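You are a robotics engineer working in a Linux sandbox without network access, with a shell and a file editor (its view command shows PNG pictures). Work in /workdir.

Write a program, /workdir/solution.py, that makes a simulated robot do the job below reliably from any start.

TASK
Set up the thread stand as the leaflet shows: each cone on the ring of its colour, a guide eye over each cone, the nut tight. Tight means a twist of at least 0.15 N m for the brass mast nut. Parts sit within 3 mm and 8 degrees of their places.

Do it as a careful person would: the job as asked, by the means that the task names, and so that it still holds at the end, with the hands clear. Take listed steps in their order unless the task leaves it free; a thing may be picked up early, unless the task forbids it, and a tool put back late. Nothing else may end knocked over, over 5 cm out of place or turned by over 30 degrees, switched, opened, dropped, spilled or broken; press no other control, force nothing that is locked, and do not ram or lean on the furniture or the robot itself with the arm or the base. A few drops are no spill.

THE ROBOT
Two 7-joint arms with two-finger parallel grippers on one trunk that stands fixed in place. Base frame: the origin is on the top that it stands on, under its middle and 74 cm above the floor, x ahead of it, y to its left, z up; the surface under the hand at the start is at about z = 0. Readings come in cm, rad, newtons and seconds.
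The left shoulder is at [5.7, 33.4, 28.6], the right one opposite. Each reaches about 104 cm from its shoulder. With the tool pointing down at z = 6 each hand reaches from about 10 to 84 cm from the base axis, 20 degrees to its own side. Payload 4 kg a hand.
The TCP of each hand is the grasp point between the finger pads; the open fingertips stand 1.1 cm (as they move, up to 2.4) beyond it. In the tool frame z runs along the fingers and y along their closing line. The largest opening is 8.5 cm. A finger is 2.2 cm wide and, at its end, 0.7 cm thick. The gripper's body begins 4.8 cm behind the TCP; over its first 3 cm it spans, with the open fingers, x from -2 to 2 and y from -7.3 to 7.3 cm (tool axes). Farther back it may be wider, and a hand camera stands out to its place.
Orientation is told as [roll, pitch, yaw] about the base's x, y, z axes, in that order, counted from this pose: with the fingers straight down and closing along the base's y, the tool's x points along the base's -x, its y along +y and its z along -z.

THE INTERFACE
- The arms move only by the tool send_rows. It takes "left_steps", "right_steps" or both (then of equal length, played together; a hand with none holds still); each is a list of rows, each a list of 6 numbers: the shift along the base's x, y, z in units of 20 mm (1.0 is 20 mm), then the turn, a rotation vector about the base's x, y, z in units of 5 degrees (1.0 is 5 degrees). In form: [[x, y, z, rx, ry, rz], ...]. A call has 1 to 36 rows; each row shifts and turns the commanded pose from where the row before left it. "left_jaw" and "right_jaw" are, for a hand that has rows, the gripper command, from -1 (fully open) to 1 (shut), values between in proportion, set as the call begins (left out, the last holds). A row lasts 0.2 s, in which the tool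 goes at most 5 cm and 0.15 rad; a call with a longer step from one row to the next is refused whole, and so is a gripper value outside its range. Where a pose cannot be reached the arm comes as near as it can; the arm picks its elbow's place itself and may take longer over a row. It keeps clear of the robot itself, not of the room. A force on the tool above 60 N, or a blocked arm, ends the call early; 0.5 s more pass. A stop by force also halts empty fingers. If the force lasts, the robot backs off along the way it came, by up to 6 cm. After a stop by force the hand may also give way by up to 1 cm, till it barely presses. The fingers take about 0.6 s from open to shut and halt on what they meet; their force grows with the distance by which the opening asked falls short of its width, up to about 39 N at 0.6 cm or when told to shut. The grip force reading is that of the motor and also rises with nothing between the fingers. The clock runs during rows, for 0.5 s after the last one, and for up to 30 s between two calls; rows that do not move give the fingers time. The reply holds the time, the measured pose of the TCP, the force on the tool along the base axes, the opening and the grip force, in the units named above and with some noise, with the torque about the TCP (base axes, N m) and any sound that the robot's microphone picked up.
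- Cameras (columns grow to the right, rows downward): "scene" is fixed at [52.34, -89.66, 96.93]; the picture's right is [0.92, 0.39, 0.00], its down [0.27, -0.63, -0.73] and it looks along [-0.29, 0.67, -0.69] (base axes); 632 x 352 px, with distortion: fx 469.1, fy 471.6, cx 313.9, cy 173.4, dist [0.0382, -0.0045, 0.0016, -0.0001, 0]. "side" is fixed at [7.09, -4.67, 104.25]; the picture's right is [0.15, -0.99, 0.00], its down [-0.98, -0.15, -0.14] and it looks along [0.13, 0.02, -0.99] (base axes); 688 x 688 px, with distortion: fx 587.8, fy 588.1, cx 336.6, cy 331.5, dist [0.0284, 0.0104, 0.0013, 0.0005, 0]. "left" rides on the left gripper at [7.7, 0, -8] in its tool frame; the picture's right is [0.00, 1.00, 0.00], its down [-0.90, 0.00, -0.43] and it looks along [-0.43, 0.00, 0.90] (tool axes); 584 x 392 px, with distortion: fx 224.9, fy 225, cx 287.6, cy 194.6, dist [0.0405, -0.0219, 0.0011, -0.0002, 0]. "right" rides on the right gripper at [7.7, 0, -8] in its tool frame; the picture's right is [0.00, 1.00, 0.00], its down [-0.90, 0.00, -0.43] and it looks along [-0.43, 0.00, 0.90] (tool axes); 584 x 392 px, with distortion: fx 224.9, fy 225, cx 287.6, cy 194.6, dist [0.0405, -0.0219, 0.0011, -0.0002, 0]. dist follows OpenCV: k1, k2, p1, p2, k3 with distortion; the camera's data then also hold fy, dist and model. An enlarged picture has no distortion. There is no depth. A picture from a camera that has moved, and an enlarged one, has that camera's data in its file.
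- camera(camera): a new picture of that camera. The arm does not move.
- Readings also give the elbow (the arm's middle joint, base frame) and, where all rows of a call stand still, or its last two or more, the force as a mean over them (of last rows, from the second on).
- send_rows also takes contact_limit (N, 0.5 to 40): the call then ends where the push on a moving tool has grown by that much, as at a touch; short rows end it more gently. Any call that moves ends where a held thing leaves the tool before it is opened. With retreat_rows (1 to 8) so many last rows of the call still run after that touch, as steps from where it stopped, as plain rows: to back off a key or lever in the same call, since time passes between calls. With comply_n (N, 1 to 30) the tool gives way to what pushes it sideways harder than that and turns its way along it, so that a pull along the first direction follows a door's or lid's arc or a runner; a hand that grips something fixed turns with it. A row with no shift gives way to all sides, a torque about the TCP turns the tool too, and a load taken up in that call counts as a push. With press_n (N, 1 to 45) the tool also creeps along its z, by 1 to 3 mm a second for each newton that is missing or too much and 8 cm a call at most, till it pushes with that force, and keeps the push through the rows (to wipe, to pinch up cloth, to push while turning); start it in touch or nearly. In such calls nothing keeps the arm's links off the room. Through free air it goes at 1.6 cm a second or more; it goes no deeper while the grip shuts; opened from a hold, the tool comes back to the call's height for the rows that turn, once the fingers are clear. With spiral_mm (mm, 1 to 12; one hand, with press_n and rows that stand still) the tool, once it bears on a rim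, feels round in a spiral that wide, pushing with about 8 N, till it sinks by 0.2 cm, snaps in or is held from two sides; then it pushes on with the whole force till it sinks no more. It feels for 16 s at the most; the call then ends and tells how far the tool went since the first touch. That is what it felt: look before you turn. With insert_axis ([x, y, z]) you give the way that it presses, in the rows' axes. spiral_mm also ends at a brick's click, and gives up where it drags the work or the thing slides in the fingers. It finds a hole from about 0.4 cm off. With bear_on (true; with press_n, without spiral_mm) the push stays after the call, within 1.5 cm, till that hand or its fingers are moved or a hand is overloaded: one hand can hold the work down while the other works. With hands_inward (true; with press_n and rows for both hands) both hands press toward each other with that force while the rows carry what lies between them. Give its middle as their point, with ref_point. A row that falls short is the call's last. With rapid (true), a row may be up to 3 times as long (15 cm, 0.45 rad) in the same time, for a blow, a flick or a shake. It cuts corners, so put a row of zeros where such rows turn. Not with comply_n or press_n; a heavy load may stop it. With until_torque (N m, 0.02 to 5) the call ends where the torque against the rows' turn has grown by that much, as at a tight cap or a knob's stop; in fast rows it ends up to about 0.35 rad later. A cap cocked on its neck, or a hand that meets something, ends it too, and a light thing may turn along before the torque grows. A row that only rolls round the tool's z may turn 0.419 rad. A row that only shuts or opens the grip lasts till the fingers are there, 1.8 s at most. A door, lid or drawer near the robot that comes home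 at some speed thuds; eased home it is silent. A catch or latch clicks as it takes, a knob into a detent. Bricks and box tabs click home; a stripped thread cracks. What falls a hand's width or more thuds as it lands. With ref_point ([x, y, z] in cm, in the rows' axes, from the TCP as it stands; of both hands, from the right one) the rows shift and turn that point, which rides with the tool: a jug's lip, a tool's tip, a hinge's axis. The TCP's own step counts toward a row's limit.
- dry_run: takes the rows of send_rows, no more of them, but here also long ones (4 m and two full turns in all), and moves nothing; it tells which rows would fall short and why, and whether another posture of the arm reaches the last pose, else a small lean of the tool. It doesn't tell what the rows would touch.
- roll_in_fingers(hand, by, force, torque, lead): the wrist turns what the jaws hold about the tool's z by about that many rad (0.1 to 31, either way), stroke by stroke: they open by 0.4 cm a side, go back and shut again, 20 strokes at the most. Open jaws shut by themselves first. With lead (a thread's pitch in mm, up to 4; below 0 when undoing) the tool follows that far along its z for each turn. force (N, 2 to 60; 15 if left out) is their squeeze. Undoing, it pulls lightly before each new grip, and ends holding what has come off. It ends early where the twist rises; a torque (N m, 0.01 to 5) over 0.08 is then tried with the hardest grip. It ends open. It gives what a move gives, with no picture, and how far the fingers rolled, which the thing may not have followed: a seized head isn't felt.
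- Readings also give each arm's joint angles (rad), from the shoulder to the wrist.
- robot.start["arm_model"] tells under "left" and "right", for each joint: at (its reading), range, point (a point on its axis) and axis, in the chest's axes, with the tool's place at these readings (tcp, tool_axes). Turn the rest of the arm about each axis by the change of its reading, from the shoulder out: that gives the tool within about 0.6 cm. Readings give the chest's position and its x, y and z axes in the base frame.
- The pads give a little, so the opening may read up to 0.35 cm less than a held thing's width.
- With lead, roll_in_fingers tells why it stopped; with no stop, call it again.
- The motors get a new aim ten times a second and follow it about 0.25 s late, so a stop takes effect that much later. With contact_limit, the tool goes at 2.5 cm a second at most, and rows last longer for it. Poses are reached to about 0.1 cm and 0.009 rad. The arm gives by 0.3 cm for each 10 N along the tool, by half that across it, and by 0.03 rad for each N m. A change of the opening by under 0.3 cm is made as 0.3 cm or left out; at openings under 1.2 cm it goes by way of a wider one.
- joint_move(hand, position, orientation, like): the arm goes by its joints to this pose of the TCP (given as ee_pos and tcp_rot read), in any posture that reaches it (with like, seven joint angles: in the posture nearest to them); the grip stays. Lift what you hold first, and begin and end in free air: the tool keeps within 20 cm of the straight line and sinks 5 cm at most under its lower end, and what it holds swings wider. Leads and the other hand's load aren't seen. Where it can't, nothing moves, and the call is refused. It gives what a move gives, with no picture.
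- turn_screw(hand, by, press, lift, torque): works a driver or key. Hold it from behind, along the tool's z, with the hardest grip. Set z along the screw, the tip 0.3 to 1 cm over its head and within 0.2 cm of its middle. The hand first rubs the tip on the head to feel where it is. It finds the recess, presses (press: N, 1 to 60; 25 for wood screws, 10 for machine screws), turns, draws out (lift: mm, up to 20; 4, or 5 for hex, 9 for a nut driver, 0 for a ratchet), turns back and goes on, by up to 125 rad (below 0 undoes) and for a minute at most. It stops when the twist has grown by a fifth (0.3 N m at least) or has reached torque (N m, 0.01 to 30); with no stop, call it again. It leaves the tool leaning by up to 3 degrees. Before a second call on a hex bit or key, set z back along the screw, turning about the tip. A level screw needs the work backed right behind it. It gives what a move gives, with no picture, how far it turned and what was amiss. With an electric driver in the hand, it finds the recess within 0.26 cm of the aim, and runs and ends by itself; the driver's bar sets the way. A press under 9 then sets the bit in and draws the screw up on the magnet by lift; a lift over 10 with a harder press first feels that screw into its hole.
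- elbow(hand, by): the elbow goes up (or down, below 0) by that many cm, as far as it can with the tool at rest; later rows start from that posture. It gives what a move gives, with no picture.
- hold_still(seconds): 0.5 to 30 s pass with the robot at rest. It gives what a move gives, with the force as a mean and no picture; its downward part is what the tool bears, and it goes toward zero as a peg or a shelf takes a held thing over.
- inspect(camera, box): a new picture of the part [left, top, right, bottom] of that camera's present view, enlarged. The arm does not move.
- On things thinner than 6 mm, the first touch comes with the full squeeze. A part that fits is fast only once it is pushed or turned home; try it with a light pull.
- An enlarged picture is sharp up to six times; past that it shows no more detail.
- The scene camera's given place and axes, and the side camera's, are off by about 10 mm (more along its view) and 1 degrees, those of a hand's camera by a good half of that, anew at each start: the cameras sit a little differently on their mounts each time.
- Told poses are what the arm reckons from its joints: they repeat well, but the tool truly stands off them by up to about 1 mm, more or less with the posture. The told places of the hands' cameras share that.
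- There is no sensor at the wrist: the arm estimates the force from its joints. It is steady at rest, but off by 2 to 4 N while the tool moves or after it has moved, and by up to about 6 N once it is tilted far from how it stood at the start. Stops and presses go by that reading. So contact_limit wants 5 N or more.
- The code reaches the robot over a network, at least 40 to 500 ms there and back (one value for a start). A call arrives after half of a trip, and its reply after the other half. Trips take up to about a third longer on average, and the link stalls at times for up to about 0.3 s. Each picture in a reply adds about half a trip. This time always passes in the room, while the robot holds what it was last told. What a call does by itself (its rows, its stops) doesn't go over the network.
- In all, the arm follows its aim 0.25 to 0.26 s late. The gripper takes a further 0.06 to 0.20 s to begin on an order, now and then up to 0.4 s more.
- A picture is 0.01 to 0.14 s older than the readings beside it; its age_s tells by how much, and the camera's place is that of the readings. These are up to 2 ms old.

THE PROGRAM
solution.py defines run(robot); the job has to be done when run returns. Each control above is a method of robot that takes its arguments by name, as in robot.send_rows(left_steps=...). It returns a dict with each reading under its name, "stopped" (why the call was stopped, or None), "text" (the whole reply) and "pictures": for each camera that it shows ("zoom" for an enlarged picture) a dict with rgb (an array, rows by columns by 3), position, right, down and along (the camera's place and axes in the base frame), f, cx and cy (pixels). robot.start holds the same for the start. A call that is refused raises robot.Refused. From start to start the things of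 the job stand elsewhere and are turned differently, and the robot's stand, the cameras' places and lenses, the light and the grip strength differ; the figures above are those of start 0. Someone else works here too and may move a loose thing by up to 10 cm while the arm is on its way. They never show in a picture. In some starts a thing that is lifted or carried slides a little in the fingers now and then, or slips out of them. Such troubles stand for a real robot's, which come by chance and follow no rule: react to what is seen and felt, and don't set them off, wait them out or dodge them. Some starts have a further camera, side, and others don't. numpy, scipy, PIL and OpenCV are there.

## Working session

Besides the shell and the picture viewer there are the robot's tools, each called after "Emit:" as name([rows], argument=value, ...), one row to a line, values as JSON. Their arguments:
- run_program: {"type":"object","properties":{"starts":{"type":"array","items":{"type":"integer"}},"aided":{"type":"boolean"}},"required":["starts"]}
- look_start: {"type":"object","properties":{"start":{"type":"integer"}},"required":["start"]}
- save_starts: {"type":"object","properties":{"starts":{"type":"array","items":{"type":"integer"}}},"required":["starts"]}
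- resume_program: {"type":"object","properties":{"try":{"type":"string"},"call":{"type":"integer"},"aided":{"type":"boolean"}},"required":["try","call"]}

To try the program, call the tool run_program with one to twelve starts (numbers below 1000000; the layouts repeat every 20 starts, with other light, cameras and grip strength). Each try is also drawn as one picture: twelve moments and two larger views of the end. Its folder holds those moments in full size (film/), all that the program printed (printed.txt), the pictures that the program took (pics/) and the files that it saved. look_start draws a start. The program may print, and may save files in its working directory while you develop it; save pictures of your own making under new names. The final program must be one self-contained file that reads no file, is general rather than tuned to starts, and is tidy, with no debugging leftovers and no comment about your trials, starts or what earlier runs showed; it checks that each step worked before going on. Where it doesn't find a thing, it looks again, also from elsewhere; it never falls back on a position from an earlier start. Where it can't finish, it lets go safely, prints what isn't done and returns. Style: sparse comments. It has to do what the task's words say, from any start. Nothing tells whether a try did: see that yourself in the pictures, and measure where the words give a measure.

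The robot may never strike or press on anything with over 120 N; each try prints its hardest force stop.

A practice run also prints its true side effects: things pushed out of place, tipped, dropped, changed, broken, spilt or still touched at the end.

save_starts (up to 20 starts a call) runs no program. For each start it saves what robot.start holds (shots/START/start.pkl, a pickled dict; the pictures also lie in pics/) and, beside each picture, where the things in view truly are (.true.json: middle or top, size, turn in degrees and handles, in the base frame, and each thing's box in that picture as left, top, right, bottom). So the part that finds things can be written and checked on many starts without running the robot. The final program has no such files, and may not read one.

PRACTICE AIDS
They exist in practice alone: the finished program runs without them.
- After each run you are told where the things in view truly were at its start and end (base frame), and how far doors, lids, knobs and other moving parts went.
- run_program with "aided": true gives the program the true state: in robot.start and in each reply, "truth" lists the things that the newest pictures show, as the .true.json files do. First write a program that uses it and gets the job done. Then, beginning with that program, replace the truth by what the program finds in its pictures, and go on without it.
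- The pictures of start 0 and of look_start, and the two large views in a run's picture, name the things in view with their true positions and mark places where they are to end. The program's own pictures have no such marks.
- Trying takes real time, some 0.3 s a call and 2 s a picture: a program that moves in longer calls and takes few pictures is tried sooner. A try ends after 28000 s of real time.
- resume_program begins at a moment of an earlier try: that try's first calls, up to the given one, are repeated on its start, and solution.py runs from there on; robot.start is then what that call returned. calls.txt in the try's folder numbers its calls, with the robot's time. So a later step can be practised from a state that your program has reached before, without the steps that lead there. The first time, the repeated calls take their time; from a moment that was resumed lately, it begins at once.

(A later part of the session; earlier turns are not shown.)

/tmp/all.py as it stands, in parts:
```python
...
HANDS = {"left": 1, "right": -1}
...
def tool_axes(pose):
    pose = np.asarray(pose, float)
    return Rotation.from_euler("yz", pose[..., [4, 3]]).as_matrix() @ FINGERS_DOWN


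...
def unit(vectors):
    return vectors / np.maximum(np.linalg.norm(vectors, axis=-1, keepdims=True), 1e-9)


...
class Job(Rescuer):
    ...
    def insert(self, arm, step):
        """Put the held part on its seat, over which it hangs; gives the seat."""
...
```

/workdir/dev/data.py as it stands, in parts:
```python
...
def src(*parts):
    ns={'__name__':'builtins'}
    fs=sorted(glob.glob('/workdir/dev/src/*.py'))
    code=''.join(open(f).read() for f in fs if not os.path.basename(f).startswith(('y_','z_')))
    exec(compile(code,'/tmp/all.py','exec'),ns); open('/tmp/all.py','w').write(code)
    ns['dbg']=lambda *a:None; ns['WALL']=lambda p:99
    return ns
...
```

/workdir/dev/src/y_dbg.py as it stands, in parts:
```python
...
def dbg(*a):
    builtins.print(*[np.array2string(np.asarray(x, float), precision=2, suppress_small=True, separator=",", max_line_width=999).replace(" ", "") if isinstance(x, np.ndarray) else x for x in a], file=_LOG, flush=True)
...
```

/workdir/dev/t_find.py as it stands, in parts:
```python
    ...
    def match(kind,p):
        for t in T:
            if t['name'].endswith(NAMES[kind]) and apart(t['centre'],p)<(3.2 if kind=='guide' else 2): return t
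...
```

```bash
cd /workdir; n=$(grep -n "sag now 17.7" runs/023_start343/dbg.txt | head -1 | cut -d: -f1); sed -n "1,${n}p" runs/023_start343/dbg.txt | grep -E "move right|ELBOW|righting|DROPPED|LIE|dry right" | tail -n 110 | head -75 | sed -E 's/miss \[[^]]*\] \[[^]]*\] F \[[^]]*\]//' | cut -c1-150
```

```text
    dry right (row 28: joint 6, 7 at its end (1 is at the shoulder); short by 0.7 cm and 0.087 rad; another posture of the arm reaches
    dry right (row 17: joint 6, 7 at its end (1 is at the shoulder); short by 0.1 cm and 0.052 rad; another posture of the arm reaches
    dry right (row 31: joint 6, 7 at its end (1 is at the shoulder); short by 0.2 cm and 0.07 rad; another posture of the arm reaches 
    dry right (row 24: joint 6, 7 at its end (1 is at the shoulder); short by 1.4 cm and 0.209 rad; another posture of the arm reaches
    dry right (row 16: joint 6, 7 at its end (1 is at the shoulder); short by 0.2 cm and 0.157 rad; another posture of the arm reaches
    dry right (row 28: joint 6, 7 at its end (1 is at the shoulder); short by 0.2 cm and 0.157 rad; another posture of the arm reaches
    dry right (row 29: joint 6, 7 at its end (1 is at the shoulder); short by 0.9 cm and 0.14 rad; another posture of the arm reaches 
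    dry right (row 18: joint 6, 7 at its end (1 is at the shoulder); short by 0.1 cm and 0.087 rad; another posture of the arm reaches
    dry right (row 31: joint 6, 7 at its end (1 is at the shoulder); short by 0.2 cm and 0.07 rad; another posture of the arm reaches 
    move right [25.,-19.,36.,-1.2,0.28]  sag 22 E [40.,-49.,47.] o 6.4  
    ELBOW wall gap 26.4 sag 22.4
    ELBOW raised, wall gap 26.8 sag now 22.1 [-0.05,0.02,0.04]
    dry right (row 5: joint 1, 7 at its end (1 is at the shoulder); short by 0.5 cm and 0.0 rad; another posture of the arm reaches th
    dry right (row 7: joint 1, 7 at its end (1 is at the shoulder); short by 1.2 cm and 0.017 rad; another posture of the arm reaches 
    dry right (row 7: joint 1, 7 at its end (1 is at the shoulder); short by 1.1 cm and 0.0 rad; another posture of the arm reaches th
    ELBOW wall gap 26.8 sag 22.1
    ELBOW raised, wall gap 26.8 sag now 22.1 [0.01,0.,0.]
    dry right (row 8: joint 1, 7 at its end (1 is at the shoulder); short by 3.3 cm and 0.07 rad; another posture of the arm reaches t
    dry right (row 9: joint 1, 7 at its end (1 is at the shoulder); short by 2.0 cm and 0.0 rad; another posture of the arm reaches th
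    dry right (row 10: joint 1, 7 at its end (1 is at the shoulder); short by 2.0 cm and 0.0 rad; another posture of the arm reaches t
    ELBOW wall gap 26.8 sag 22.1
    ELBOW raised, wall gap 26.8 sag now 22.1 [0.,0.,0.]
    dry right (row 4: joint 1, 6, 7 at its end (1 is at the shoulder); short by 2.8 cm and 0.07 rad; another posture of the arm reache
    dry right (row 4: joint 1, 6, 7 at its end (1 is at the shoulder); short by 1.2 cm and 0.035 rad; another posture of the arm reach
    dry right (row 6: joint 6, 7 at its end (1 is at the shoulder); short by 1.9 cm and 0.035 rad; another posture of the arm reaches 
    ELBOW wall gap 26.8 sag 22.1
    ELBOW raised, wall gap 26.8 sag now 22.1 [0.,0.,0.]
    dry right (row 8: joint 1 at its end (1 is at the shoulder); short by 3.1 cm and 0.105 rad; another posture of the arm reaches the
    dry right (row 10: joint 1 at its end (1 is at the shoulder); short by 3.1 cm and 0.105 rad; another posture of the arm reaches th
    dry right (row 3: joint 6, 7 at its end (1 is at the shoulder); short by 1.7 cm and 0.0 rad; another posture of the arm reaches th
    ELBOW wall gap 26.8 sag 22.1
    ELBOW raised, wall gap 26.8 sag now 22.1 [0.,0.01,0.]
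    dry right (row 2: joint 6, 7 at its end (1 is at the shoulder); short by 0.9 cm and 0.035 rad; another posture of the arm reaches 
    dry right (row 3: joint 6, 7 at its end (1 is at the shoulder); short by 0.5 cm and 0.017 rad; another posture of the arm reaches 
    dry right (row 3: joint 6, 7 at its end (1 is at the shoulder); short by 0.1 cm and 0.105 rad; another posture of the arm reaches 
    ELBOW wall gap 26.8 sag 22.1
    ELBOW raised, wall gap 26.8 sag now 22.1 [-0.01,0.,0.]
    dry right (row 5: joint 6, 7 at its end (1 is at the shoulder); short by 3.0 cm and 0.122 rad; another posture of the arm reaches 
    dry right (row 3: joint 6, 7 at its end (1 is at the shoulder); short by 1.2 cm and 0.0 rad; another posture of the arm reaches th
    dry right (row 6: joint 6, 7 at its end (1 is at the shoulder); short by 1.1 cm and 0.035 rad; another posture of the arm reaches 
    ELBOW wall gap 26.8 sag 22.1
    ELBOW raised, wall gap 26.8 sag now 22.1 [0.01,-0.01,0.]
    dry right (row 4: joint 6, 7 at its end (1 is at the shoulder); short by 3.0 cm and 0.087 rad; another posture of the arm reaches 
    dry right (row 4: joint 6, 7 at its end (1 is at the shoulder); short by 0.9 cm and 0.017 rad; another posture of the arm reaches 
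    dry right (row 3: joint 6, 7 at its end (1 is at the shoulder); short by 1.2 cm and 0.0 rad; another posture of the arm reaches th
    ELBOW wall gap 26.8 sag 22.1
    ELBOW raised, wall gap 26.8 sag now 22.1 [0.,0.,0.]
    dry right (row 7: joint 6, 7 at its end (1 is at the shoulder); short by 1.1 cm and 0.035 rad; another posture of the arm reaches 
    dry right (row 7: joint 6, 7 at its end (1 is at the shoulder); short by 3.2 cm and 0.122 rad; another posture of the arm reaches 
    dry right (row 4: joint 6, 7 at its end (1 is at the shoulder); short by 0.1 cm and 0.07 rad; another posture of the arm reaches t
    ELBOW wall gap 26.8 sag 22.1
    ELBOW raised, wall gap 26.8 sag now 22.1 [0.,0.,0.]
    dry right (row 4: joint 6, 7 at its end (1 is at the shoulder); short by 3.5 cm and 0.122 rad; another posture of the arm reaches 
    dry right (row 8: joint 6, 7 at its end (1 is at the shoulder); short by 3.2 cm and 0.122 rad; another posture of the arm reaches 
    dry right (row 4: joint 6, 7 at its end (1 is at the shoulder); short by 0.9 cm and 0.017 rad; another posture of the arm reaches 
    ELBOW wall gap 26.8 sag 22.1
    ELBOW raised, wall gap 26.8 sag now 22.1 [0.,0.01,0.]
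    move right [23.57,-57.98,42.,-3.96,0.]  sag 9 E [-6.,-56.,62.] o 6.4  
    ELBOW wall gap 78.0 sag 9.7
    ELBOW raised, wall gap 68.4 sag now 0.6 [0.02,-0.02,0.01]
  LIE holder [21.72,10.7,1.85] tilt 91 az 19 score 0.28 views 3 #100 c949 true-err [-12.18,19.1,0.05] tilt 97
  LIE holder [49.1,-4.06,3.4] tilt 0 az 0 score 0.00 views 3 #101 c961 true-err [15.2,4.34,1.6] tilt 97
    ELBOW wall gap 72.5 sag 8.8
    ELBOW raised, wall gap 67.7 sag now 0.9 [0.01,-0.07,-0.05]
    dry right (row 32: joint 5, 7 at its end (1 is at the shoulder); short by 0.5 cm and 0.175 rad; another posture of the arm reaches
    dry right (row 30: joint 5, 7 at its end (1 is at the shoulder); short by 0.3 cm and 0.122 rad; another posture of the arm reaches
    dry right (row 31: joint 5, 7 at its end (1 is at the shoulder); short by 0.4 cm and 0.157 rad; another posture of the arm reaches
    dry right (row 30: joint 5, 7 at its end (1 is at the shoulder); short by 0.7 cm and 0.279 rad; another posture of the arm reaches
    dry right (row 29: joint 5, 7 at its end (1 is at the shoulder); short by 0.3 cm and 0.14 rad; another posture of the arm reaches 
    dry right (row 28: joint 5, 7 at its end (1 is at the shoulder); short by 0.2 cm and 0.105 rad; another posture of the arm reaches
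    move right [23.78,-46.74,41.94,-2.5,0.]  sag 0 E [-4.,-32.,70.] o 6.4  
    move right [23.23,-44.79,28.,-3.44,0.]  sag 0 E [-3.,-32.,70.] o 6.4  
    dry right (row 1: joint 5, 7 at its end (1 is at the shoulder); short by 1.2 cm and 0.0 rad; another posture of the arm reaches th
    dry right (row 2: joint 5, 7 at its end (1 is at the shoulder); short by 1.1 cm and 0.0 rad; another posture of the arm reaches th
    dry right (row 3: joint 5, 7 at its end (1 is at the shoulder); short by 1.4 cm and 0.0 rad; another posture of the arm reaches th
```

```bash
cd /workdir; n=$(grep -n "move right \[25.,-19.,36.,-1.2,0.28\]" runs/023_start343/dbg.txt | head -1 | cut -d: -f1); sed -n "1,${n}p" runs/023_start343/dbg.txt | grep -E "move right|righting|DROPPED|LIE|dry right" | uniq -w 20 -c | tail -n 60 | sed -E 's/miss \[[^]]*\] \[[^]]*\] F \[[^]]*\]//' | cut -c1-150; head -5 runs/023_start343/calls.txt | cut -c1-250; ls runs/023_start343 | grep -v -E "^(fit|lie|state)"
```

```text
      2     move right [47.18,-26.69,32.62,-2.38,0.]  sag 15 E [33.,-53.,54.] o 6.4  
      1     dry right (row 4: joint 6, 7 at its end (1 is at the shoulder); short by 0.8 cm and 0.087 rad; another posture of the arm reaches 
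      1     dry right (row 5: joint 6, 7 at its end (1 is at the shoulder); short by 0.1 cm and 0.122 rad; another posture of the arm reaches 
      1     dry right (row 6: joint 6, 7 at its end (1 is at the shoulder); short by 1.0 cm and 0.122 rad; another posture of the arm reaches 
      1     dry right (row 4: joint 6, 7 at its end (1 is at the shoulder); short by 0.3 cm and 0.052 rad; another posture of the arm reaches 
      1     dry right (row 5: joint 6, 7 at its end (1 is at the shoulder); short by 0.1 cm and 0.122 rad; another posture of the arm reaches 
      1     dry right (row 6: joint 6, 7 at its end (1 is at the shoulder); short by 0.4 cm and 0.087 rad; another posture of the arm reaches 
      2     dry right (row 5: joint 6, 7 at its end (1 is at the shoulder); short by 0.5 cm and 0.122 rad; another posture of the arm reaches 
      1     dry right (row 6: joint 6, 7 at its end (1 is at the shoulder); short by 0.1 cm and 0.122 rad; another posture of the arm reaches 
      1     move right [55.18,-32.38,18.13,-5.,0.]  sag 3 E [29.,-45.,61.] o 6.4  
      1     move right [49.74,-22.46,19.13,-5.,0.]  sag 4 E [29.,-42.,63.] o 6.4  
      1   LIE washer [56.11,-29.21,2.13] tilt 0 az 0 score 0.00 views 3 #77 c628 true-err [26.61,-35.61,0.33] tilt 0
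      1     dry right (row 21: joint 1 at its end (1 is at the shoulder); short by 2.0 cm and 0.279 rad; another posture of the arm reaches th
      1     dry right (row 19: joint 1 at its end (1 is at the shoulder); short by 0.9 cm and 0.105 rad; another posture of the arm reaches th
      2     dry right (row 23: joint 1, 7 at its end (1 is at the shoulder); short by 0.6 cm and 0.105 rad; another posture of the arm reaches
      1     dry right (row 19: joint 1 at its end (1 is at the shoulder); short by 0.7 cm and 0.07 rad; another posture of the arm reaches the
      1     dry right (row 25: joint 1, 7 at its end (1 is at the shoulder); short by 0.9 cm and 0.14 rad; another posture of the arm reaches 
      6     dry right (row 10: joint 1 at its end (1 is at the shoulder); short by 1.5 cm and 0.035 rad; another posture of the arm reaches th
      1     dry right (row 21: joint 1 at its end (1 is at the shoulder); short by 1.1 cm and 0.122 rad; another posture of the arm reaches th
      1     dry right (row 19: joint 1 at its end (1 is at the shoulder); short by 0.5 cm and 0.052 rad; another posture of the arm reaches th
      1     dry right (row 26: joint 1, 7 at its end (1 is at the shoulder); short by 0.5 cm and 0.052 rad; another posture of the arm reaches
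      1     move right [23.57,-57.98,42.,-5.46,0.]  sag 3 E [-4.,-44.,68.] o 6.4  
      1   LIE washer [28.48,11.2,2.31] tilt 9 az 108 score 0.83 views 3 #78 c657 true-err [-0.02,-0.1,0.11] tilt 9
      1   righting left [28.43,11.35,4.14] [108.31,5.,-4.37] 7
      1 DROPPED holder base [23.26,8.46,11.39] c701 real 619
      2     dry right (row 18: joint 6, 7 at its end (1 is at the shoulder); short by 2.6 cm and 0.192 rad; another posture of the arm reaches
      2     dry right (row 22: joint 6, 7 at its end (1 is at the shoulder); short by 3.7 cm and 0.279 rad; another posture of the arm reaches
      1     dry right (row 19: joint 6, 7 at its end (1 is at the shoulder); short by 2.6 cm and 0.192 rad; another posture of the arm reaches
     10     dry right (row 24: joint 6, 7 at its end (1 is at the shoulder); short by 1.5 cm and 0.105 rad; another posture of the arm reaches
      1     move right [23.57,-57.98,42.01,-5.46,0.]  sag 3 E [-4.,-44.,68.] o 6.4  
      1   LIE holder [21.47,10.56,1.72] tilt 96 az -105 score 0.38 views 3 #88 c746 true-err [-5.73,-1.24,-1.48] tilt 97
      1   LIE holder [27.13,11.68,3.38] tilt 97 az 115 score 0.56 views 3 #89 c758 true-err [-0.07,-0.12,0.18] tilt 97
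      1   righting right [26.79,12.41,4.65] [294.88,-25.,65.89] 4
      2     dry right (row 22: joint 1 at its end (1 is at the shoulder); short by 1.1 cm and 0.07 rad; another posture of the arm reaches the
      1     dry right (row 12: joint 6, 7 at its end (1 is at the shoulder); short by 0.1 cm and 0.279 rad; another posture of the arm reaches
      1     move right [23.57,-57.98,42.,-5.46,0.]  sag 3 E [-4.,-44.,68.] o 6.4  
      1   righting left [26.99,11.97,4.78] [114.88,5.,4.17] 7
      1   LIE holder [33.96,-8.28,2.01] tilt 85 az 45 score 0.52 views 3 #95 c811 true-err [0.06,0.12,0.21] tilt 97
      1   LIE holder [62.99,34.23,2.21] tilt 0 az 0 score 0.00 views 1 #96 c817 true-err [22.59,4.23,0.51] tilt 0
      1   LIE holder [60.77,30.73,3.96] tilt 0 az 0 score 0.00 views 1 #97 c823 true-err [20.37,0.73,2.26] tilt 0
      1   LIE holder [43.19,17.73,2.58] tilt 82 az -72 score 0.13 views 3 #98 c844 true-err [2.79,-12.27,0.88] tilt 0
      1   LIE holder [21.4,1.69,1.7] tilt 96 az 89 score 0.37 views 3 #99 c865 true-err [-12.5,10.09,-0.1] tilt 97
      1     dry right (row 22: joint 6, 7 at its end (1 is at the shoulder); short by 0.5 cm and 0.07 rad; another posture of the arm reaches 
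      1     dry right (row 16: joint 6, 7 at its end (1 is at the shoulder); short by 0.2 cm and 0.14 rad; another posture of the arm reaches 
      2     dry right (row 27: joint 6, 7 at its end (1 is at the shoulder); short by 0.2 cm and 0.14 rad; another posture of the arm reaches 
      1     dry right (row 17: joint 6, 7 at its end (1 is at the shoulder); short by 0.1 cm and 0.052 rad; another posture of the arm reaches
      2     dry right (row 29: joint 6, 7 at its end (1 is at the shoulder); short by 0.1 cm and 0.052 rad; another posture of the arm reaches
      1     dry right (row 19: joint 6, 7 at its end (1 is at the shoulder); short by 0.1 cm and 0.14 rad; another posture of the arm reaches 
      1     dry right (row 32: joint 6, 7 at its end (1 is at the shoulder); short by 0.1 cm and 0.122 rad; another posture of the arm reaches
      1     dry right (row 24: joint 6, 7 at its end (1 is at the shoulder); short by 0.9 cm and 0.122 rad; another posture of the arm reaches
      1     dry right (row 16: joint 6, 7 at its end (1 is at the shoulder); short by 0.2 cm and 0.14 rad; another posture of the arm reaches 
      2     dry right (row 29: joint 6, 7 at its end (1 is at the shoulder); short by 0.3 cm and 0.14 rad; another posture of the arm reaches 
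      1     dry right (row 17: joint 6, 7 at its end (1 is at the shoulder); short by 0.1 cm and 0.052 rad; another posture of the arm reaches
      1     dry right (row 31: joint 6, 7 at its end (1 is at the shoulder); short by 0.2 cm and 0.07 rad; another posture of the arm reaches 
      1     dry right (row 24: joint 6, 7 at its end (1 is at the shoulder); short by 1.4 cm and 0.209 rad; another posture of the arm reaches
      1     dry right (row 16: joint 6, 7 at its end (1 is at the shoulder); short by 0.2 cm and 0.157 rad; another posture of the arm reaches
      2     dry right (row 28: joint 6, 7 at its end (1 is at the shoulder); short by 0.2 cm and 0.157 rad; another posture of the arm reaches
      1     dry right (row 18: joint 6, 7 at its end (1 is at the shoulder); short by 0.1 cm and 0.087 rad; another posture of the arm reaches
      1     dry right (row 31: joint 6, 7 at its end (1 is at the shoulder); short by 0.2 cm and 0.07 rad; another posture of the arm reaches 
      1     move right [25.,-19.,36.,-1.2,0.28]  sag 22 E [40.,-49.,47.] o 6.4  
1 0.9 s camera
2 1.0 s camera
3 1.1 s camera
4 1.2 s camera
5 3.0 s dry_run
calls.txt
dbg.txt
film
film.png
pics
printed.txt
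solution.py
```

```bash
cd /workdir; n=$(grep -n "move right \[47.18,-26.69,32.62" runs/023_start343/dbg.txt | head -1 | cut -d: -f1); sed -n "1,${n}p" runs/023_start343/dbg.txt | grep -E "move right|righting|DROPPED|LIE|ELBOW" | uniq -c| tail -n 32 | sed -E 's/miss \[[^]]*\] \[[^]]*\] F \[[^]]*\]//' | cut -c1-150; echo; grep -c "ELBOW wall" runs/02[01]_*/dbg.txt | sed 's/runs.//;s/.dbg.txt//' | tr '\n' ' '; grep -h "ELBOW raised" runs/0{18,19,20,21}_*/dbg.txt | sed -E 's/.*sag now ([0-9.]*).*/\1/' | sort -n | tail -5;  grep -h RESULT runs/023*/dbg.txt
```

```text
      1     ELBOW raised, wall gap 70.2 sag now 0.1 [-0.03,0.,0.01]
      1   LIE washer [-19.38,0.67,2.61] tilt 0 az 0 score 0.00 views 3 #69 c375 true-err [-36.88,-27.63,2.21] tilt 0
      1     move right [23.57,-57.98,42.,-3.43,-0.]  sag 0 E [3.,-34.,70.] o 6.4  
      1     move right [23.57,-57.98,42.,-3.96,0.]  sag 0 E [3.,-34.,70.] o 6.4  
      1     move right [23.57,-57.98,42.,-3.95,0.]  sag 0 E [3.,-34.,71.] o 6.4  
      1   LIE washer [59.42,43.06,2.08] tilt 0 az 0 score 0.00 views 3 #72 c483 true-err [30.92,31.76,-0.12] tilt 9
      1   LIE washer [66.42,42.43,6.46] tilt 62 az -1 score 0.51 views 2 #73 c493 true-err [37.92,31.13,4.26] tilt 9
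      1     ELBOW wall gap 40.4 sag 9.3
      1     ELBOW raised, wall gap 40.9 sag now 0.2 [-0.1,0.12,0.]
      1   LIE washer [54.62,46.63,2.37] tilt 0 az 0 score 0.00 views 3 #74 c516 true-err [37.12,18.33,1.97] tilt 0
      1     move right [50.32,-23.44,29.69,-0.28,-0.2]  sag 10 E [30.,-50.,59.] o 6.4  
      1     ELBOW wall gap 36.9 sag 10.2
      1     ELBOW raised, wall gap 49.4 sag now 0.4 [-0.,0.02,0.]
      1     move right [54.42,-34.3,19.72,-0.8,0.]  sag 4 E [28.,-47.,62.] o 6.4  
      1     move right [56.,-28.53,18.72,-4.99,0.]  sag 11 E [35.,-52.,53.] o 6.4  
      1     ELBOW wall gap 31.9 sag 11.4
      1     ELBOW raised, wall gap 37.6 sag now 0.9 [0.07,-0.01,0.02]
      1   LIE washer [56.91,-25.36,2.72] tilt 0 az 0 score 0.00 views 2 #75 c550 true-err [27.41,-31.76,0.92] tilt 0
      1     move right [55.43,-22.11,28.,-0.28,0.]  sag 4 E [31.,-41.,62.] o 6.4  
      1     move right [45.76,-24.2,25.71,-1.85,0.]  sag 25 E [40.,-52.,43.] o 6.4  
      1     move right [45.76,-24.2,23.42,-1.85,0.]  sag 25 E [40.,-53.,43.] o 6.4  
      1     ELBOW wall gap 27.0 sag 25.1
      1     ELBOW raised, wall gap 26.8 sag now 25.2 [-0.15,0.05,-0.01]
      1     ELBOW wall gap 26.8 sag 25.2
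      1     ELBOW raised, wall gap 26.8 sag now 25.2 [0.,0.,0.]
      1     move right [55.54,-25.12,22.42,-4.47,0.]  sag 9 E [35.,-48.,55.] o 6.4  
      1     ELBOW wall gap 32.3 sag 9.5
      1     ELBOW raised, wall gap 38.5 sag now 1.0 [0.03,-0.01,0.04]
      1     move right [52.1,-30.81,23.42,-2.9,0.]  sag 0 E [24.,-36.,67.] o 6.4  
      1   LIE washer [54.76,-21.92,6.42] tilt 0 az 0 score 0.00 views 3 #76 c596 true-err [25.26,-28.32,4.62] tilt 0
      1     move right [55.9,-28.99,36.,-0.81,0.]  sag 6 E [30.,-46.,61.] o 6.4  
      1     move right [47.18,-26.69,32.62,-2.38,0.]  sag 15 E [33.,-53.,54.] o 6.4  

020_start281:1 020_start285:4 020_start287:0 020_start293:0 020_start294:0 020_start297:7 020_start298:0 020_start299:1 020_start305:3 020_start319:0 021_start320:0 021_start321:0 021_start322:0 021_start323:0 021_start324:0 021_start325:6 021_start326:0 021_start327:0 021_start328:0 021_start329:0 021_start330:0 021_start331:4 8.5
8.5
8.5
8.5
8.6
RESULT cone table ok after 1 j [0.3,-0.18,-0.84,2.05,-0.14,1.22,2.07]
RESULT holder table FAILED after 3 j [1.54,-0.16,-0.17,2.42,-0.04,0.89,2.42]
RESULT cone table ok after 1 j [0.18,0.37,0.,1.49,-0.,1.28,1.39]
RESULT holder table FAILED after 3 j [0.61,1.3,-1.15,1.28,0.,1.27,1.77]
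RESULT cone table ok after 3 j [2.13,0.63,2.48,2.2,-0.37,1.47,2.45]
RESULT holder table ok after 0 j [0.71,-0.17,-0.42,2.09,-0.07,1.21,-0.46]
RESULT washer base ok after 2 j [-0.84,-0.14,-0.51,2.06,-0.07,1.21,1.15]
RESULT holder base FAILED after 3 j [-0.3,0.61,-0.47,0.75,0.08,2.05,2.45]
RESULT cone table ok after 2 j [-0.96,-0.33,-0.97,2.07,-0.28,1.28,-1.69]
RESULT holder table ok after 1 j [-0.36,0.14,-0.43,1.81,0.07,1.2,1.47]
RESULT washer base ok after 1 j [0.67,0.61,-1.23,1.52,0.58,1.42,0.43]
RESULT holder base FAILED after 3 j [1.1,-0.97,1.06,2.2,-2.34,-1.57,3.05]
```

```bash
cd /workdir/dev; cat > t_wrist.py <<'E'
import sys,re,glob; sys.path.insert(0,'/workdir/dev')
from data import *
S=src(); globals().update({k:v for k,v in S.items() if not k.startswith('__')})
def moves(f):
    for n,l in enumerate(open(f)):
        m=re.match(r'\s+move (\w+) \[([^]]*)\].* E \[([^]]*)\]',l)
        if m:
            p=np.array(eval(m[2])); E=np.array(eval(m[3])); sh=np.array([6,33.2*HANDS[m[1]],28.6]); t=tool_axes(p)[:,2]; W=p[:3]-31*t
            f_=unit(W-E); s=unit(np.cross(E-sh,f_)); d=np.cross(s,f_)
            yield n,m[1],p,np.degrees(np.arctan2(t@s,t@d)),np.degrees(np.arccos(t@f_)),np.linalg.norm(W-sh)
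if __name__=='__main__':
    for f in sorted(glob.glob('/workdir/runs/%s*/dbg.txt'%sys.argv[1])):
        M=list(moves(f)); bad=[m for m in M if abs(m[3])>float(sys.argv[2])]
        print(f.split('/')[-2],len(M),'min j6 %.0f'%min(m[4] for m in M),'max j5 %.0f'%max(abs(m[3]) for m in M),len(bad))
        if len(sys.argv)>3:
            for m in bad: print('   ',m[0],m[1],m[2],'j5 %.0f j6 %.0f D %.0f'%m[3:])
E
python3 t_wrist.py '02[01]' 90; python3 t_wrist.py 023 90 v | head -80
```

```text
020_start281 183 min j6 6 max j5 32 0
020_start285 317 min j6 18 max j5 52 0
020_start287 181 min j6 11 max j5 38 0
020_start293 201 min j6 17 max j5 38 0
020_start294 196 min j6 17 max j5 54 0
020_start297 205 min j6 20 max j5 88 0
020_start298 183 min j6 1 max j5 175 2
020_start299 289 min j6 13 max j5 42 0
020_start305 290 min j6 15 max j5 50 0
020_start319 282 min j6 12 max j5 36 0
021_start320 198 min j6 11 max j5 60 0
021_start321 179 min j6 13 max j5 30 0
021_start322 238 min j6 13 max j5 60 0
021_start323 204 min j6 14 max j5 70 0
021_start324 261 min j6 9 max j5 41 0
021_start325 367 min j6 17 max j5 63 0
021_start326 273 min j6 9 max j5 75 0
021_start327 186 min j6 11 max j5 36 0
021_start328 184 min j6 9 max j5 42 0
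021_start329 237 min j6 19 max j5 34 0
021_start330 281 min j6 11 max j5 46 0
021_start331 140 min j6 17 max j5 75 0
023_start340 87 min j6 22 max j5 177 6
    84 right [35.88 16.68 12.23 -1.96  1.  ] j5 -176 j6 45 D 33
    85 right [35.53 15.96 12.24 -1.96  1.  ] j5 -177 j6 47 D 32
    86 right [35.51 16.03 25.   -1.96  1.  ] j5 -168 j6 22 D 34
    136 left [ 22.63 -14.56   7.71   1.57   1.  ] j5 -141 j6 73 D 28
    137 left [ 22.49 -13.78   7.7    1.57   1.  ] j5 -141 j6 77 D 27
    138 left [ 22.48 -13.79  25.     1.58   1.  ] j5 -114 j6 51 D 30
023_start341 227 min j6 3 max j5 65 0
023_start342 568 min j6 17 max j5 89 0
023_start343 250 min j6 17 max j5 98 4
    144 right [27.01 25.07  8.96 -2.75  1.3 ] j5 -97 j6 68 D 49
    145 right [27.01 25.07  5.46 -2.75  1.3 ] j5 -98 j6 68 D 50
    148 right [27.01 25.08  6.41 -2.75  1.3 ] j5 -98 j6 68 D 49
    149 right [27.01 25.07 21.   -2.75  1.3 ] j5 -94 j6 68 D 47
```

```bash
cd /workdir; ls dev dev/src; wc -l dev/src/*; cat dev/build.py dev/ed.py dev/log.sh
```

```text
dev:
build.py
collect.py
data.py
dims.py
ed.py
exlib.py
fallen_data.py
grips.py
holds.py
layouts.py
log.sh
m1.py
m2.py
m3.py
m4.py
mont.py
show.py
src
src_v1
src_v2
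src_v3
src_v4
src_v5
t_fallen.py
t_find.py
t_fit.py
t_reach.py
t_wrist.py
vis0.py
z_exp_drop.py
z_exp_rescue.py
z_exp_washer.py

dev/src:
a_head.py
b_view.py
c_parts.py
d_find.py
d_fit.py
d_tumbled.py
e_room.py
f_arm.py
g_scene.py
h_job.py
h_rescue.py
i_job.py
y_dbg.py
z_exp.py
    63 dev/src/a_head.py
    54 dev/src/b_view.py
   102 dev/src/c_parts.py
   233 dev/src/d_find.py
   131 dev/src/d_fit.py
    90 dev/src/d_tumbled.py
    60 dev/src/e_room.py
   266 dev/src/f_arm.py
   198 dev/src/g_scene.py
   317 dev/src/h_job.py
   132 dev/src/h_rescue.py
   316 dev/src/i_job.py
   101 dev/src/y_dbg.py
    52 dev/src/z_exp.py
  2115 total
import glob,os,re,sys
final='final' in sys.argv
fs=sorted(glob.glob('/workdir/dev/src/*.py'))
code=''.join(open(f).read() for f in fs if not (final and os.path.basename(f).startswith(('y_','z_'))))
if final:
    code=''.join(l for l in code.splitlines(True) if not re.match(r'\s*(dbg|FEAT|SHOW|PEEK|DROP|STATE|DRY|LIE)\(',l)).replace('SPY(robot)','robot').replace('RESTORE(job) or ','').replace('RESTORED() or ','')
if 'resume' in sys.argv:
    import base64
    f=glob.glob('/workdir/runs/%s/state%s.pkl'%tuple(sys.argv[2:4]))[0]
    code=code.replace('_SAVED = None','_SAVED = %r'%base64.b64encode(open(f,'rb').read())).replace('start["pictures"][name]\n        self.mount','start["pictures"].get(name)\n        self.mount')
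compile(code,'solution.py','exec')
open('/workdir/solution.py','w').write(code); print(len(code.splitlines()),'lines')
def sub(p,*pairs):
    p='/workdir/dev/src/'+p
    s=open(p).read()
    for a,b in pairs:
        assert s.count(a)==1,(p,a,s.count(a))
        s=s.replace(a,b)
    open(p,'w').write(s)
#!/bin/bash
# log.sh run [pattern]
grep -v "move .*o [0-9.]*  $" /workdir/runs/$1*/dbg.txt | grep -v "force on the tool changed" | cut -c1-${W:-200}
```

```bash
cd /workdir/dev/src; cat a_head.py b_view.py c_parts.py
```

```text
"""Set up the thread stand: washers, holders, cones, mast, guide and nut, in the leaflet's order.

Lengths are in cm, angles in rad. A hand's pose is (x, y, z, yaw, lean), lean being a turn about the closing line.
"""
from collections import Counter
from dataclasses import dataclass, replace
from itertools import islice, product

import cv2
import numpy as np
from scipy.optimize import least_squares
from scipy.spatial.transform import Rotation

HANDS = {"left": 1, "right": -1}
UP = np.array([0.0, 0.0, 1.0])
FINGERS_DOWN = np.diag([-1.0, 1.0, -1.0])
HAND_CAMERA = np.array([7.7, 0.0, -8.0])
THIRD = 2 * np.pi / 3
SIXTH = np.pi / 3

RING_COLOURS = ("blue", "red", "yellow")
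DISC_TOP, DISC_RADIUS = 1.4, 9.4
RING_RADII = (2.2, 3.485)
PIN_CIRCLE, PIN_TOP = 5.4, 5.4
SOCKET_TOP, SOCKET_FLOOR, SOCKET_FLATS = 4.0, 1.4, 1.226
MAST_LENGTH, MAST_SHOULDER, MAST_FLATS, MAST_FOOT_IN_BLOCK = 18.65, 16.0, 1.2, 0.8
LEAFLET_WIDTH, LEAFLET_RUN, LEAFLET_HEIGHT, LEAFLET_DEPTH = 42.0, 14.2, 26.5, 19.3


class Trouble(Exception):
    """A step did not work."""


def heading(angle):
    return np.stack([np.cos(angle), np.sin(angle), np.zeros_like(angle, dtype=float)], -1)


def wrap(angle, period=2 * np.pi):
    return (angle + period / 2) % period - period / 2


def apart(a, b):
    return float(np.hypot(a[0] - b[0], a[1] - b[1]))


def turn_matrix(vector):
    return Rotation.from_rotvec(vector).as_matrix()


def turn_between(start, end):
    return Rotation.from_matrix(end @ start.T).as_rotvec()


def tool_axes(pose):
    pose = np.asarray(pose, float)
    return Rotation.from_euler("yz", pose[..., [4, 3]]).as_matrix() @ FINGERS_DOWN


def finger_reach(opening):
    """How far the fingertips stand beyond the TCP."""
    return np.sqrt(5.68**2 - (opening / 2 - 0.55) ** 2) - 3.22


# Pictures


class View:
    """A picture and its camera; `mount` corrects the told place and axes in the camera's own frame."""

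    def __init__(self, picture, mount=None):
        self.rgb = cv2.GaussianBlur(np.asarray(picture["rgb"], np.float32), (0, 0), 0.7)
        self.size = np.array(self.rgb.shape[1::-1])
        self.focal = np.array([picture["f"], picture.get("fy", picture["f"])])
        self.middle = np.array([picture["cx"], picture["cy"]])
        self.lens = np.array(picture.get("dist", np.zeros(5)), float)
        self.told_place = np.array(picture["position"], float)
        axes = np.column_stack([picture["right"], picture["down"], picture["along"]])
        self.told_axes = Rotation.from_matrix(axes).as_matrix()
        self.remount(np.zeros(6) if mount is None else mount)

    def remount(self, mount):
        self.place = self.told_place + self.told_axes @ mount[:3]
        self.axes = self.told_axes @ turn_matrix(mount[3:])
        return self

    def project(self, points):
        local = (np.asarray(points, float) - self.place) @ self.axes
        flat = local[..., :2] / np.maximum(local[..., 2:], 1e-3)
        if self.lens.any():
            k1, k2, p1, p2 = self.lens[:4]
            a, b = flat[..., 0], flat[..., 1]
            r2 = np.minimum(a * a + b * b, 3.0)
            gain = 1 + k1 * r2 + k2 * r2 * r2
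            flat = np.stack([a * gain + 2 * p1 * a * b + p2 * (r2 + 2 * a * a),
                             b * gain + p1 * (r2 + 2 * b * b) + 2 * p2 * a * b], -1)
        return flat * self.focal + self.middle

    def on_level(self, pixels, z):
        flat = (np.asarray(pixels, float) - self.middle) / self.focal
        rays = np.concatenate([flat, np.ones(flat.shape[:-1] + (1,))], -1) @ self.axes.T
        return self.place + rays * (self.place[2] - z) / np.maximum(-rays[..., 2:], 0.05)

    def inside(self, pixels, border=1):
        return ((pixels >= border) & (pixels <= self.size - 1 - border)).all(-1)

    def sample(self, pixels, image=None):
        """Image values at the pixels; NaN outside the picture."""
        image = self.rgb if image is None else image
        flat = np.clip(pixels, -9, 9999).astype(np.float32).reshape(-1, 2)
        padded = np.resize(flat, (len(flat) // 512 + 1, 512, 2))
        values = cv2.remap(image, padded, None, cv2.INTER_LINEAR, borderValue=(np.nan,) * 4)
        return values.reshape((-1,) + image.shape[2:])[:len(flat)].reshape(pixels.shape[:-1] + image.shape[2:])

    def pixels_per_cm(self, point):
        return self.focal[0] / max((point - self.place) @ self.axes[:, 2], 1.0)


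# The parts
#
# An outline has a row for each edge point: place, tangent, outward normal, facing and shade. Facing 1 shows only
# from the side that it faces, -1 only from behind. Shade 1 is lighter inside, -1 darker. 0 is either.


def circle(centre, radius, count=16):
    return np.asarray(centre, float) + radius * heading(np.arange(count) * 2 * np.pi / count)


def rim(radius, z, facing=0, shade=0, centre=(0, 0, 0), count=40):
    normals = circle([0, 0, 0], 1, count)
    return np.c_[centre + radius * normals + z * UP, np.cross(UP, normals), normals, [[facing, shade]] * count]


def ridge(start, end, normal, facing=0, shade=0, count=6):
    along = np.subtract(end, start) / np.linalg.norm(np.subtract(end, start))
    return np.c_[np.linspace(start, end, count + 2)[1:-1], [[*along, *normal, facing, shade]] * count]


def polygon(sides, flats, z, facing=0, shade=0, count=6):
    corners = circle(z * UP, flats / 2 / np.cos(np.pi / sides), sides)
    return np.vstack([ridge(corners[k - 1], corners[k], heading((2 * k - 1) * np.pi / sides), facing, shade, count)
                      for k in range(sides)])


PINS = circle([0, 0, 0], PIN_CIRCLE, 3)
OUTLINES = {
    "washer": [rim(2.695, 0.71, -1, -1, count=60), rim(2.7, 0.1, 1, -1, count=60), rim(0.473, 0.81, count=20)],
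    "holder": [rim(0.441, 3.4, 0, -1), rim(1.355, 3.4), rim(1.856, 0.02, 1)],
    "cone": [rim(1.038, 10, 0, -1), rim(1.258, 10, -1, 1), rim(1.318, 8.9, 1), rim(2.1, 8.69, 1), rim(2.828, 0.88, 1)],
    "guide": [rim(1.3, 1.515, -1, -1), polygon(6, 0.95, 1.6, count=3),
              *(rim(0.46, 0.53, 0, 1, pin, 20) for pin in PINS), *(rim(0.227, 0.59, 0, -1, pin, 12) for pin in PINS)],
    "nut": [rim(0.322, 1.45, 0, -1, count=30), rim(1.2, 1.45, count=50)],
    "block": [polygon(4, 6.45, 0.75, -1, count=12), polygon(4, 6.45, 0.05, 1, count=12), rim(1.9, 3.55, 1, count=30)],
    "mast": [polygon(6, MAST_FLATS, MAST_SHOULDER), rim(0.2, MAST_LENGTH, count=16)],
    "base": [*(rim(radius, DISC_TOP, 0, shade, pin, 48) for pin in PINS for radius, shade in zip(RING_RADII, (1, -1))),
             rim(9.405, 1.1, -1, 1, count=90), polygon(6, SOCKET_FLATS, SOCKET_TOP, 0, -1, 4)],
    "held mast": [rim(0.2, MAST_LENGTH, 1, 1, count=24), rim(0.2, MAST_LENGTH, -1, count=24), polygon(6, MAST_FLATS, 0.2, 1, count=10),
                  *(ridge([-0.346, 0.6 * side, 0.3], [-0.346, 0.6 * side, 12], [-0.5, 0.866 * side, 0], count=20)
                    for side in (-1, 1))],
}
OUTLINES = {name: np.vstack(rows) for name, rows in OUTLINES.items()}


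@dataclass
class Kind:
    """`posts` are the (radius, top) that fill it, `period` its turn symmetry (0 if round); it is gripped with the
    fingertips at height `tips`, where it is `width` wide, by asking for an opening `squeeze` less than that."""
    posts: list
    period: float = 0.0
    tips: float = 0.0
    width: float = 0.0
    squeeze: float = 1.0

    @property
    def height(self):
        return self.posts[-1][1]

    @property
    def radius(self):
        return self.posts[0][0]

    @property
    def narrowest(self):
        """A smaller opening means empty fingers; that of soft felt tells nothing."""
        return self.width - 0.8 if self.height > 1 else 0.0


KINDS = {
    "washer": Kind([(2.7, 0.8)], 0, 0.18, 5.4, 0.55),
    "holder": Kind([(1.85, 1.7), (1.6, 3.4)], 0, 1.2, 3.55),
    "cone": Kind([(2.85, 4.5), (2.5, 9), (1.3, 10)], 0, 6.0, 4.8),
    "mast": Kind([(0.75, MAST_LENGTH)], SIXTH, 13.6, MAST_FLATS),
    "guide": Kind([(6.2, 0.6), (1.3, 1.6)], THIRD, 0.7, 2.6),
    "nut": Kind([(1.3, 1.45)], 0, 0.35, 2.6),
    "block": Kind([(4.6, 0.8), (1.9, 3.6)], np.pi / 2),
    "base": Kind([(DISC_RADIUS, DISC_TOP), (1.45, SOCKET_TOP)], THIRD),
}


@dataclass(eq=False)
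class Thing:
    """A thing standing upright with the middle of its foot at `place`."""
    kind: str
    place: np.ndarray
    yaw: float = 0.0
    colour: str = ""
    score: float = 0.0

    @property
    def axes(self):
        return turn_matrix(self.yaw * UP)

    def posts(self):
        x, y, z = self.place
        posts = [(x, y, radius, z if z > PIN_TOP else 0, z + top) for radius, top in KINDS[self.kind].posts]
        if self.kind == "base":
            posts += [(*pin[:2], 0.4, 0, PIN_TOP) for pin in self.place + PINS @ self.axes.T]
        return posts
```

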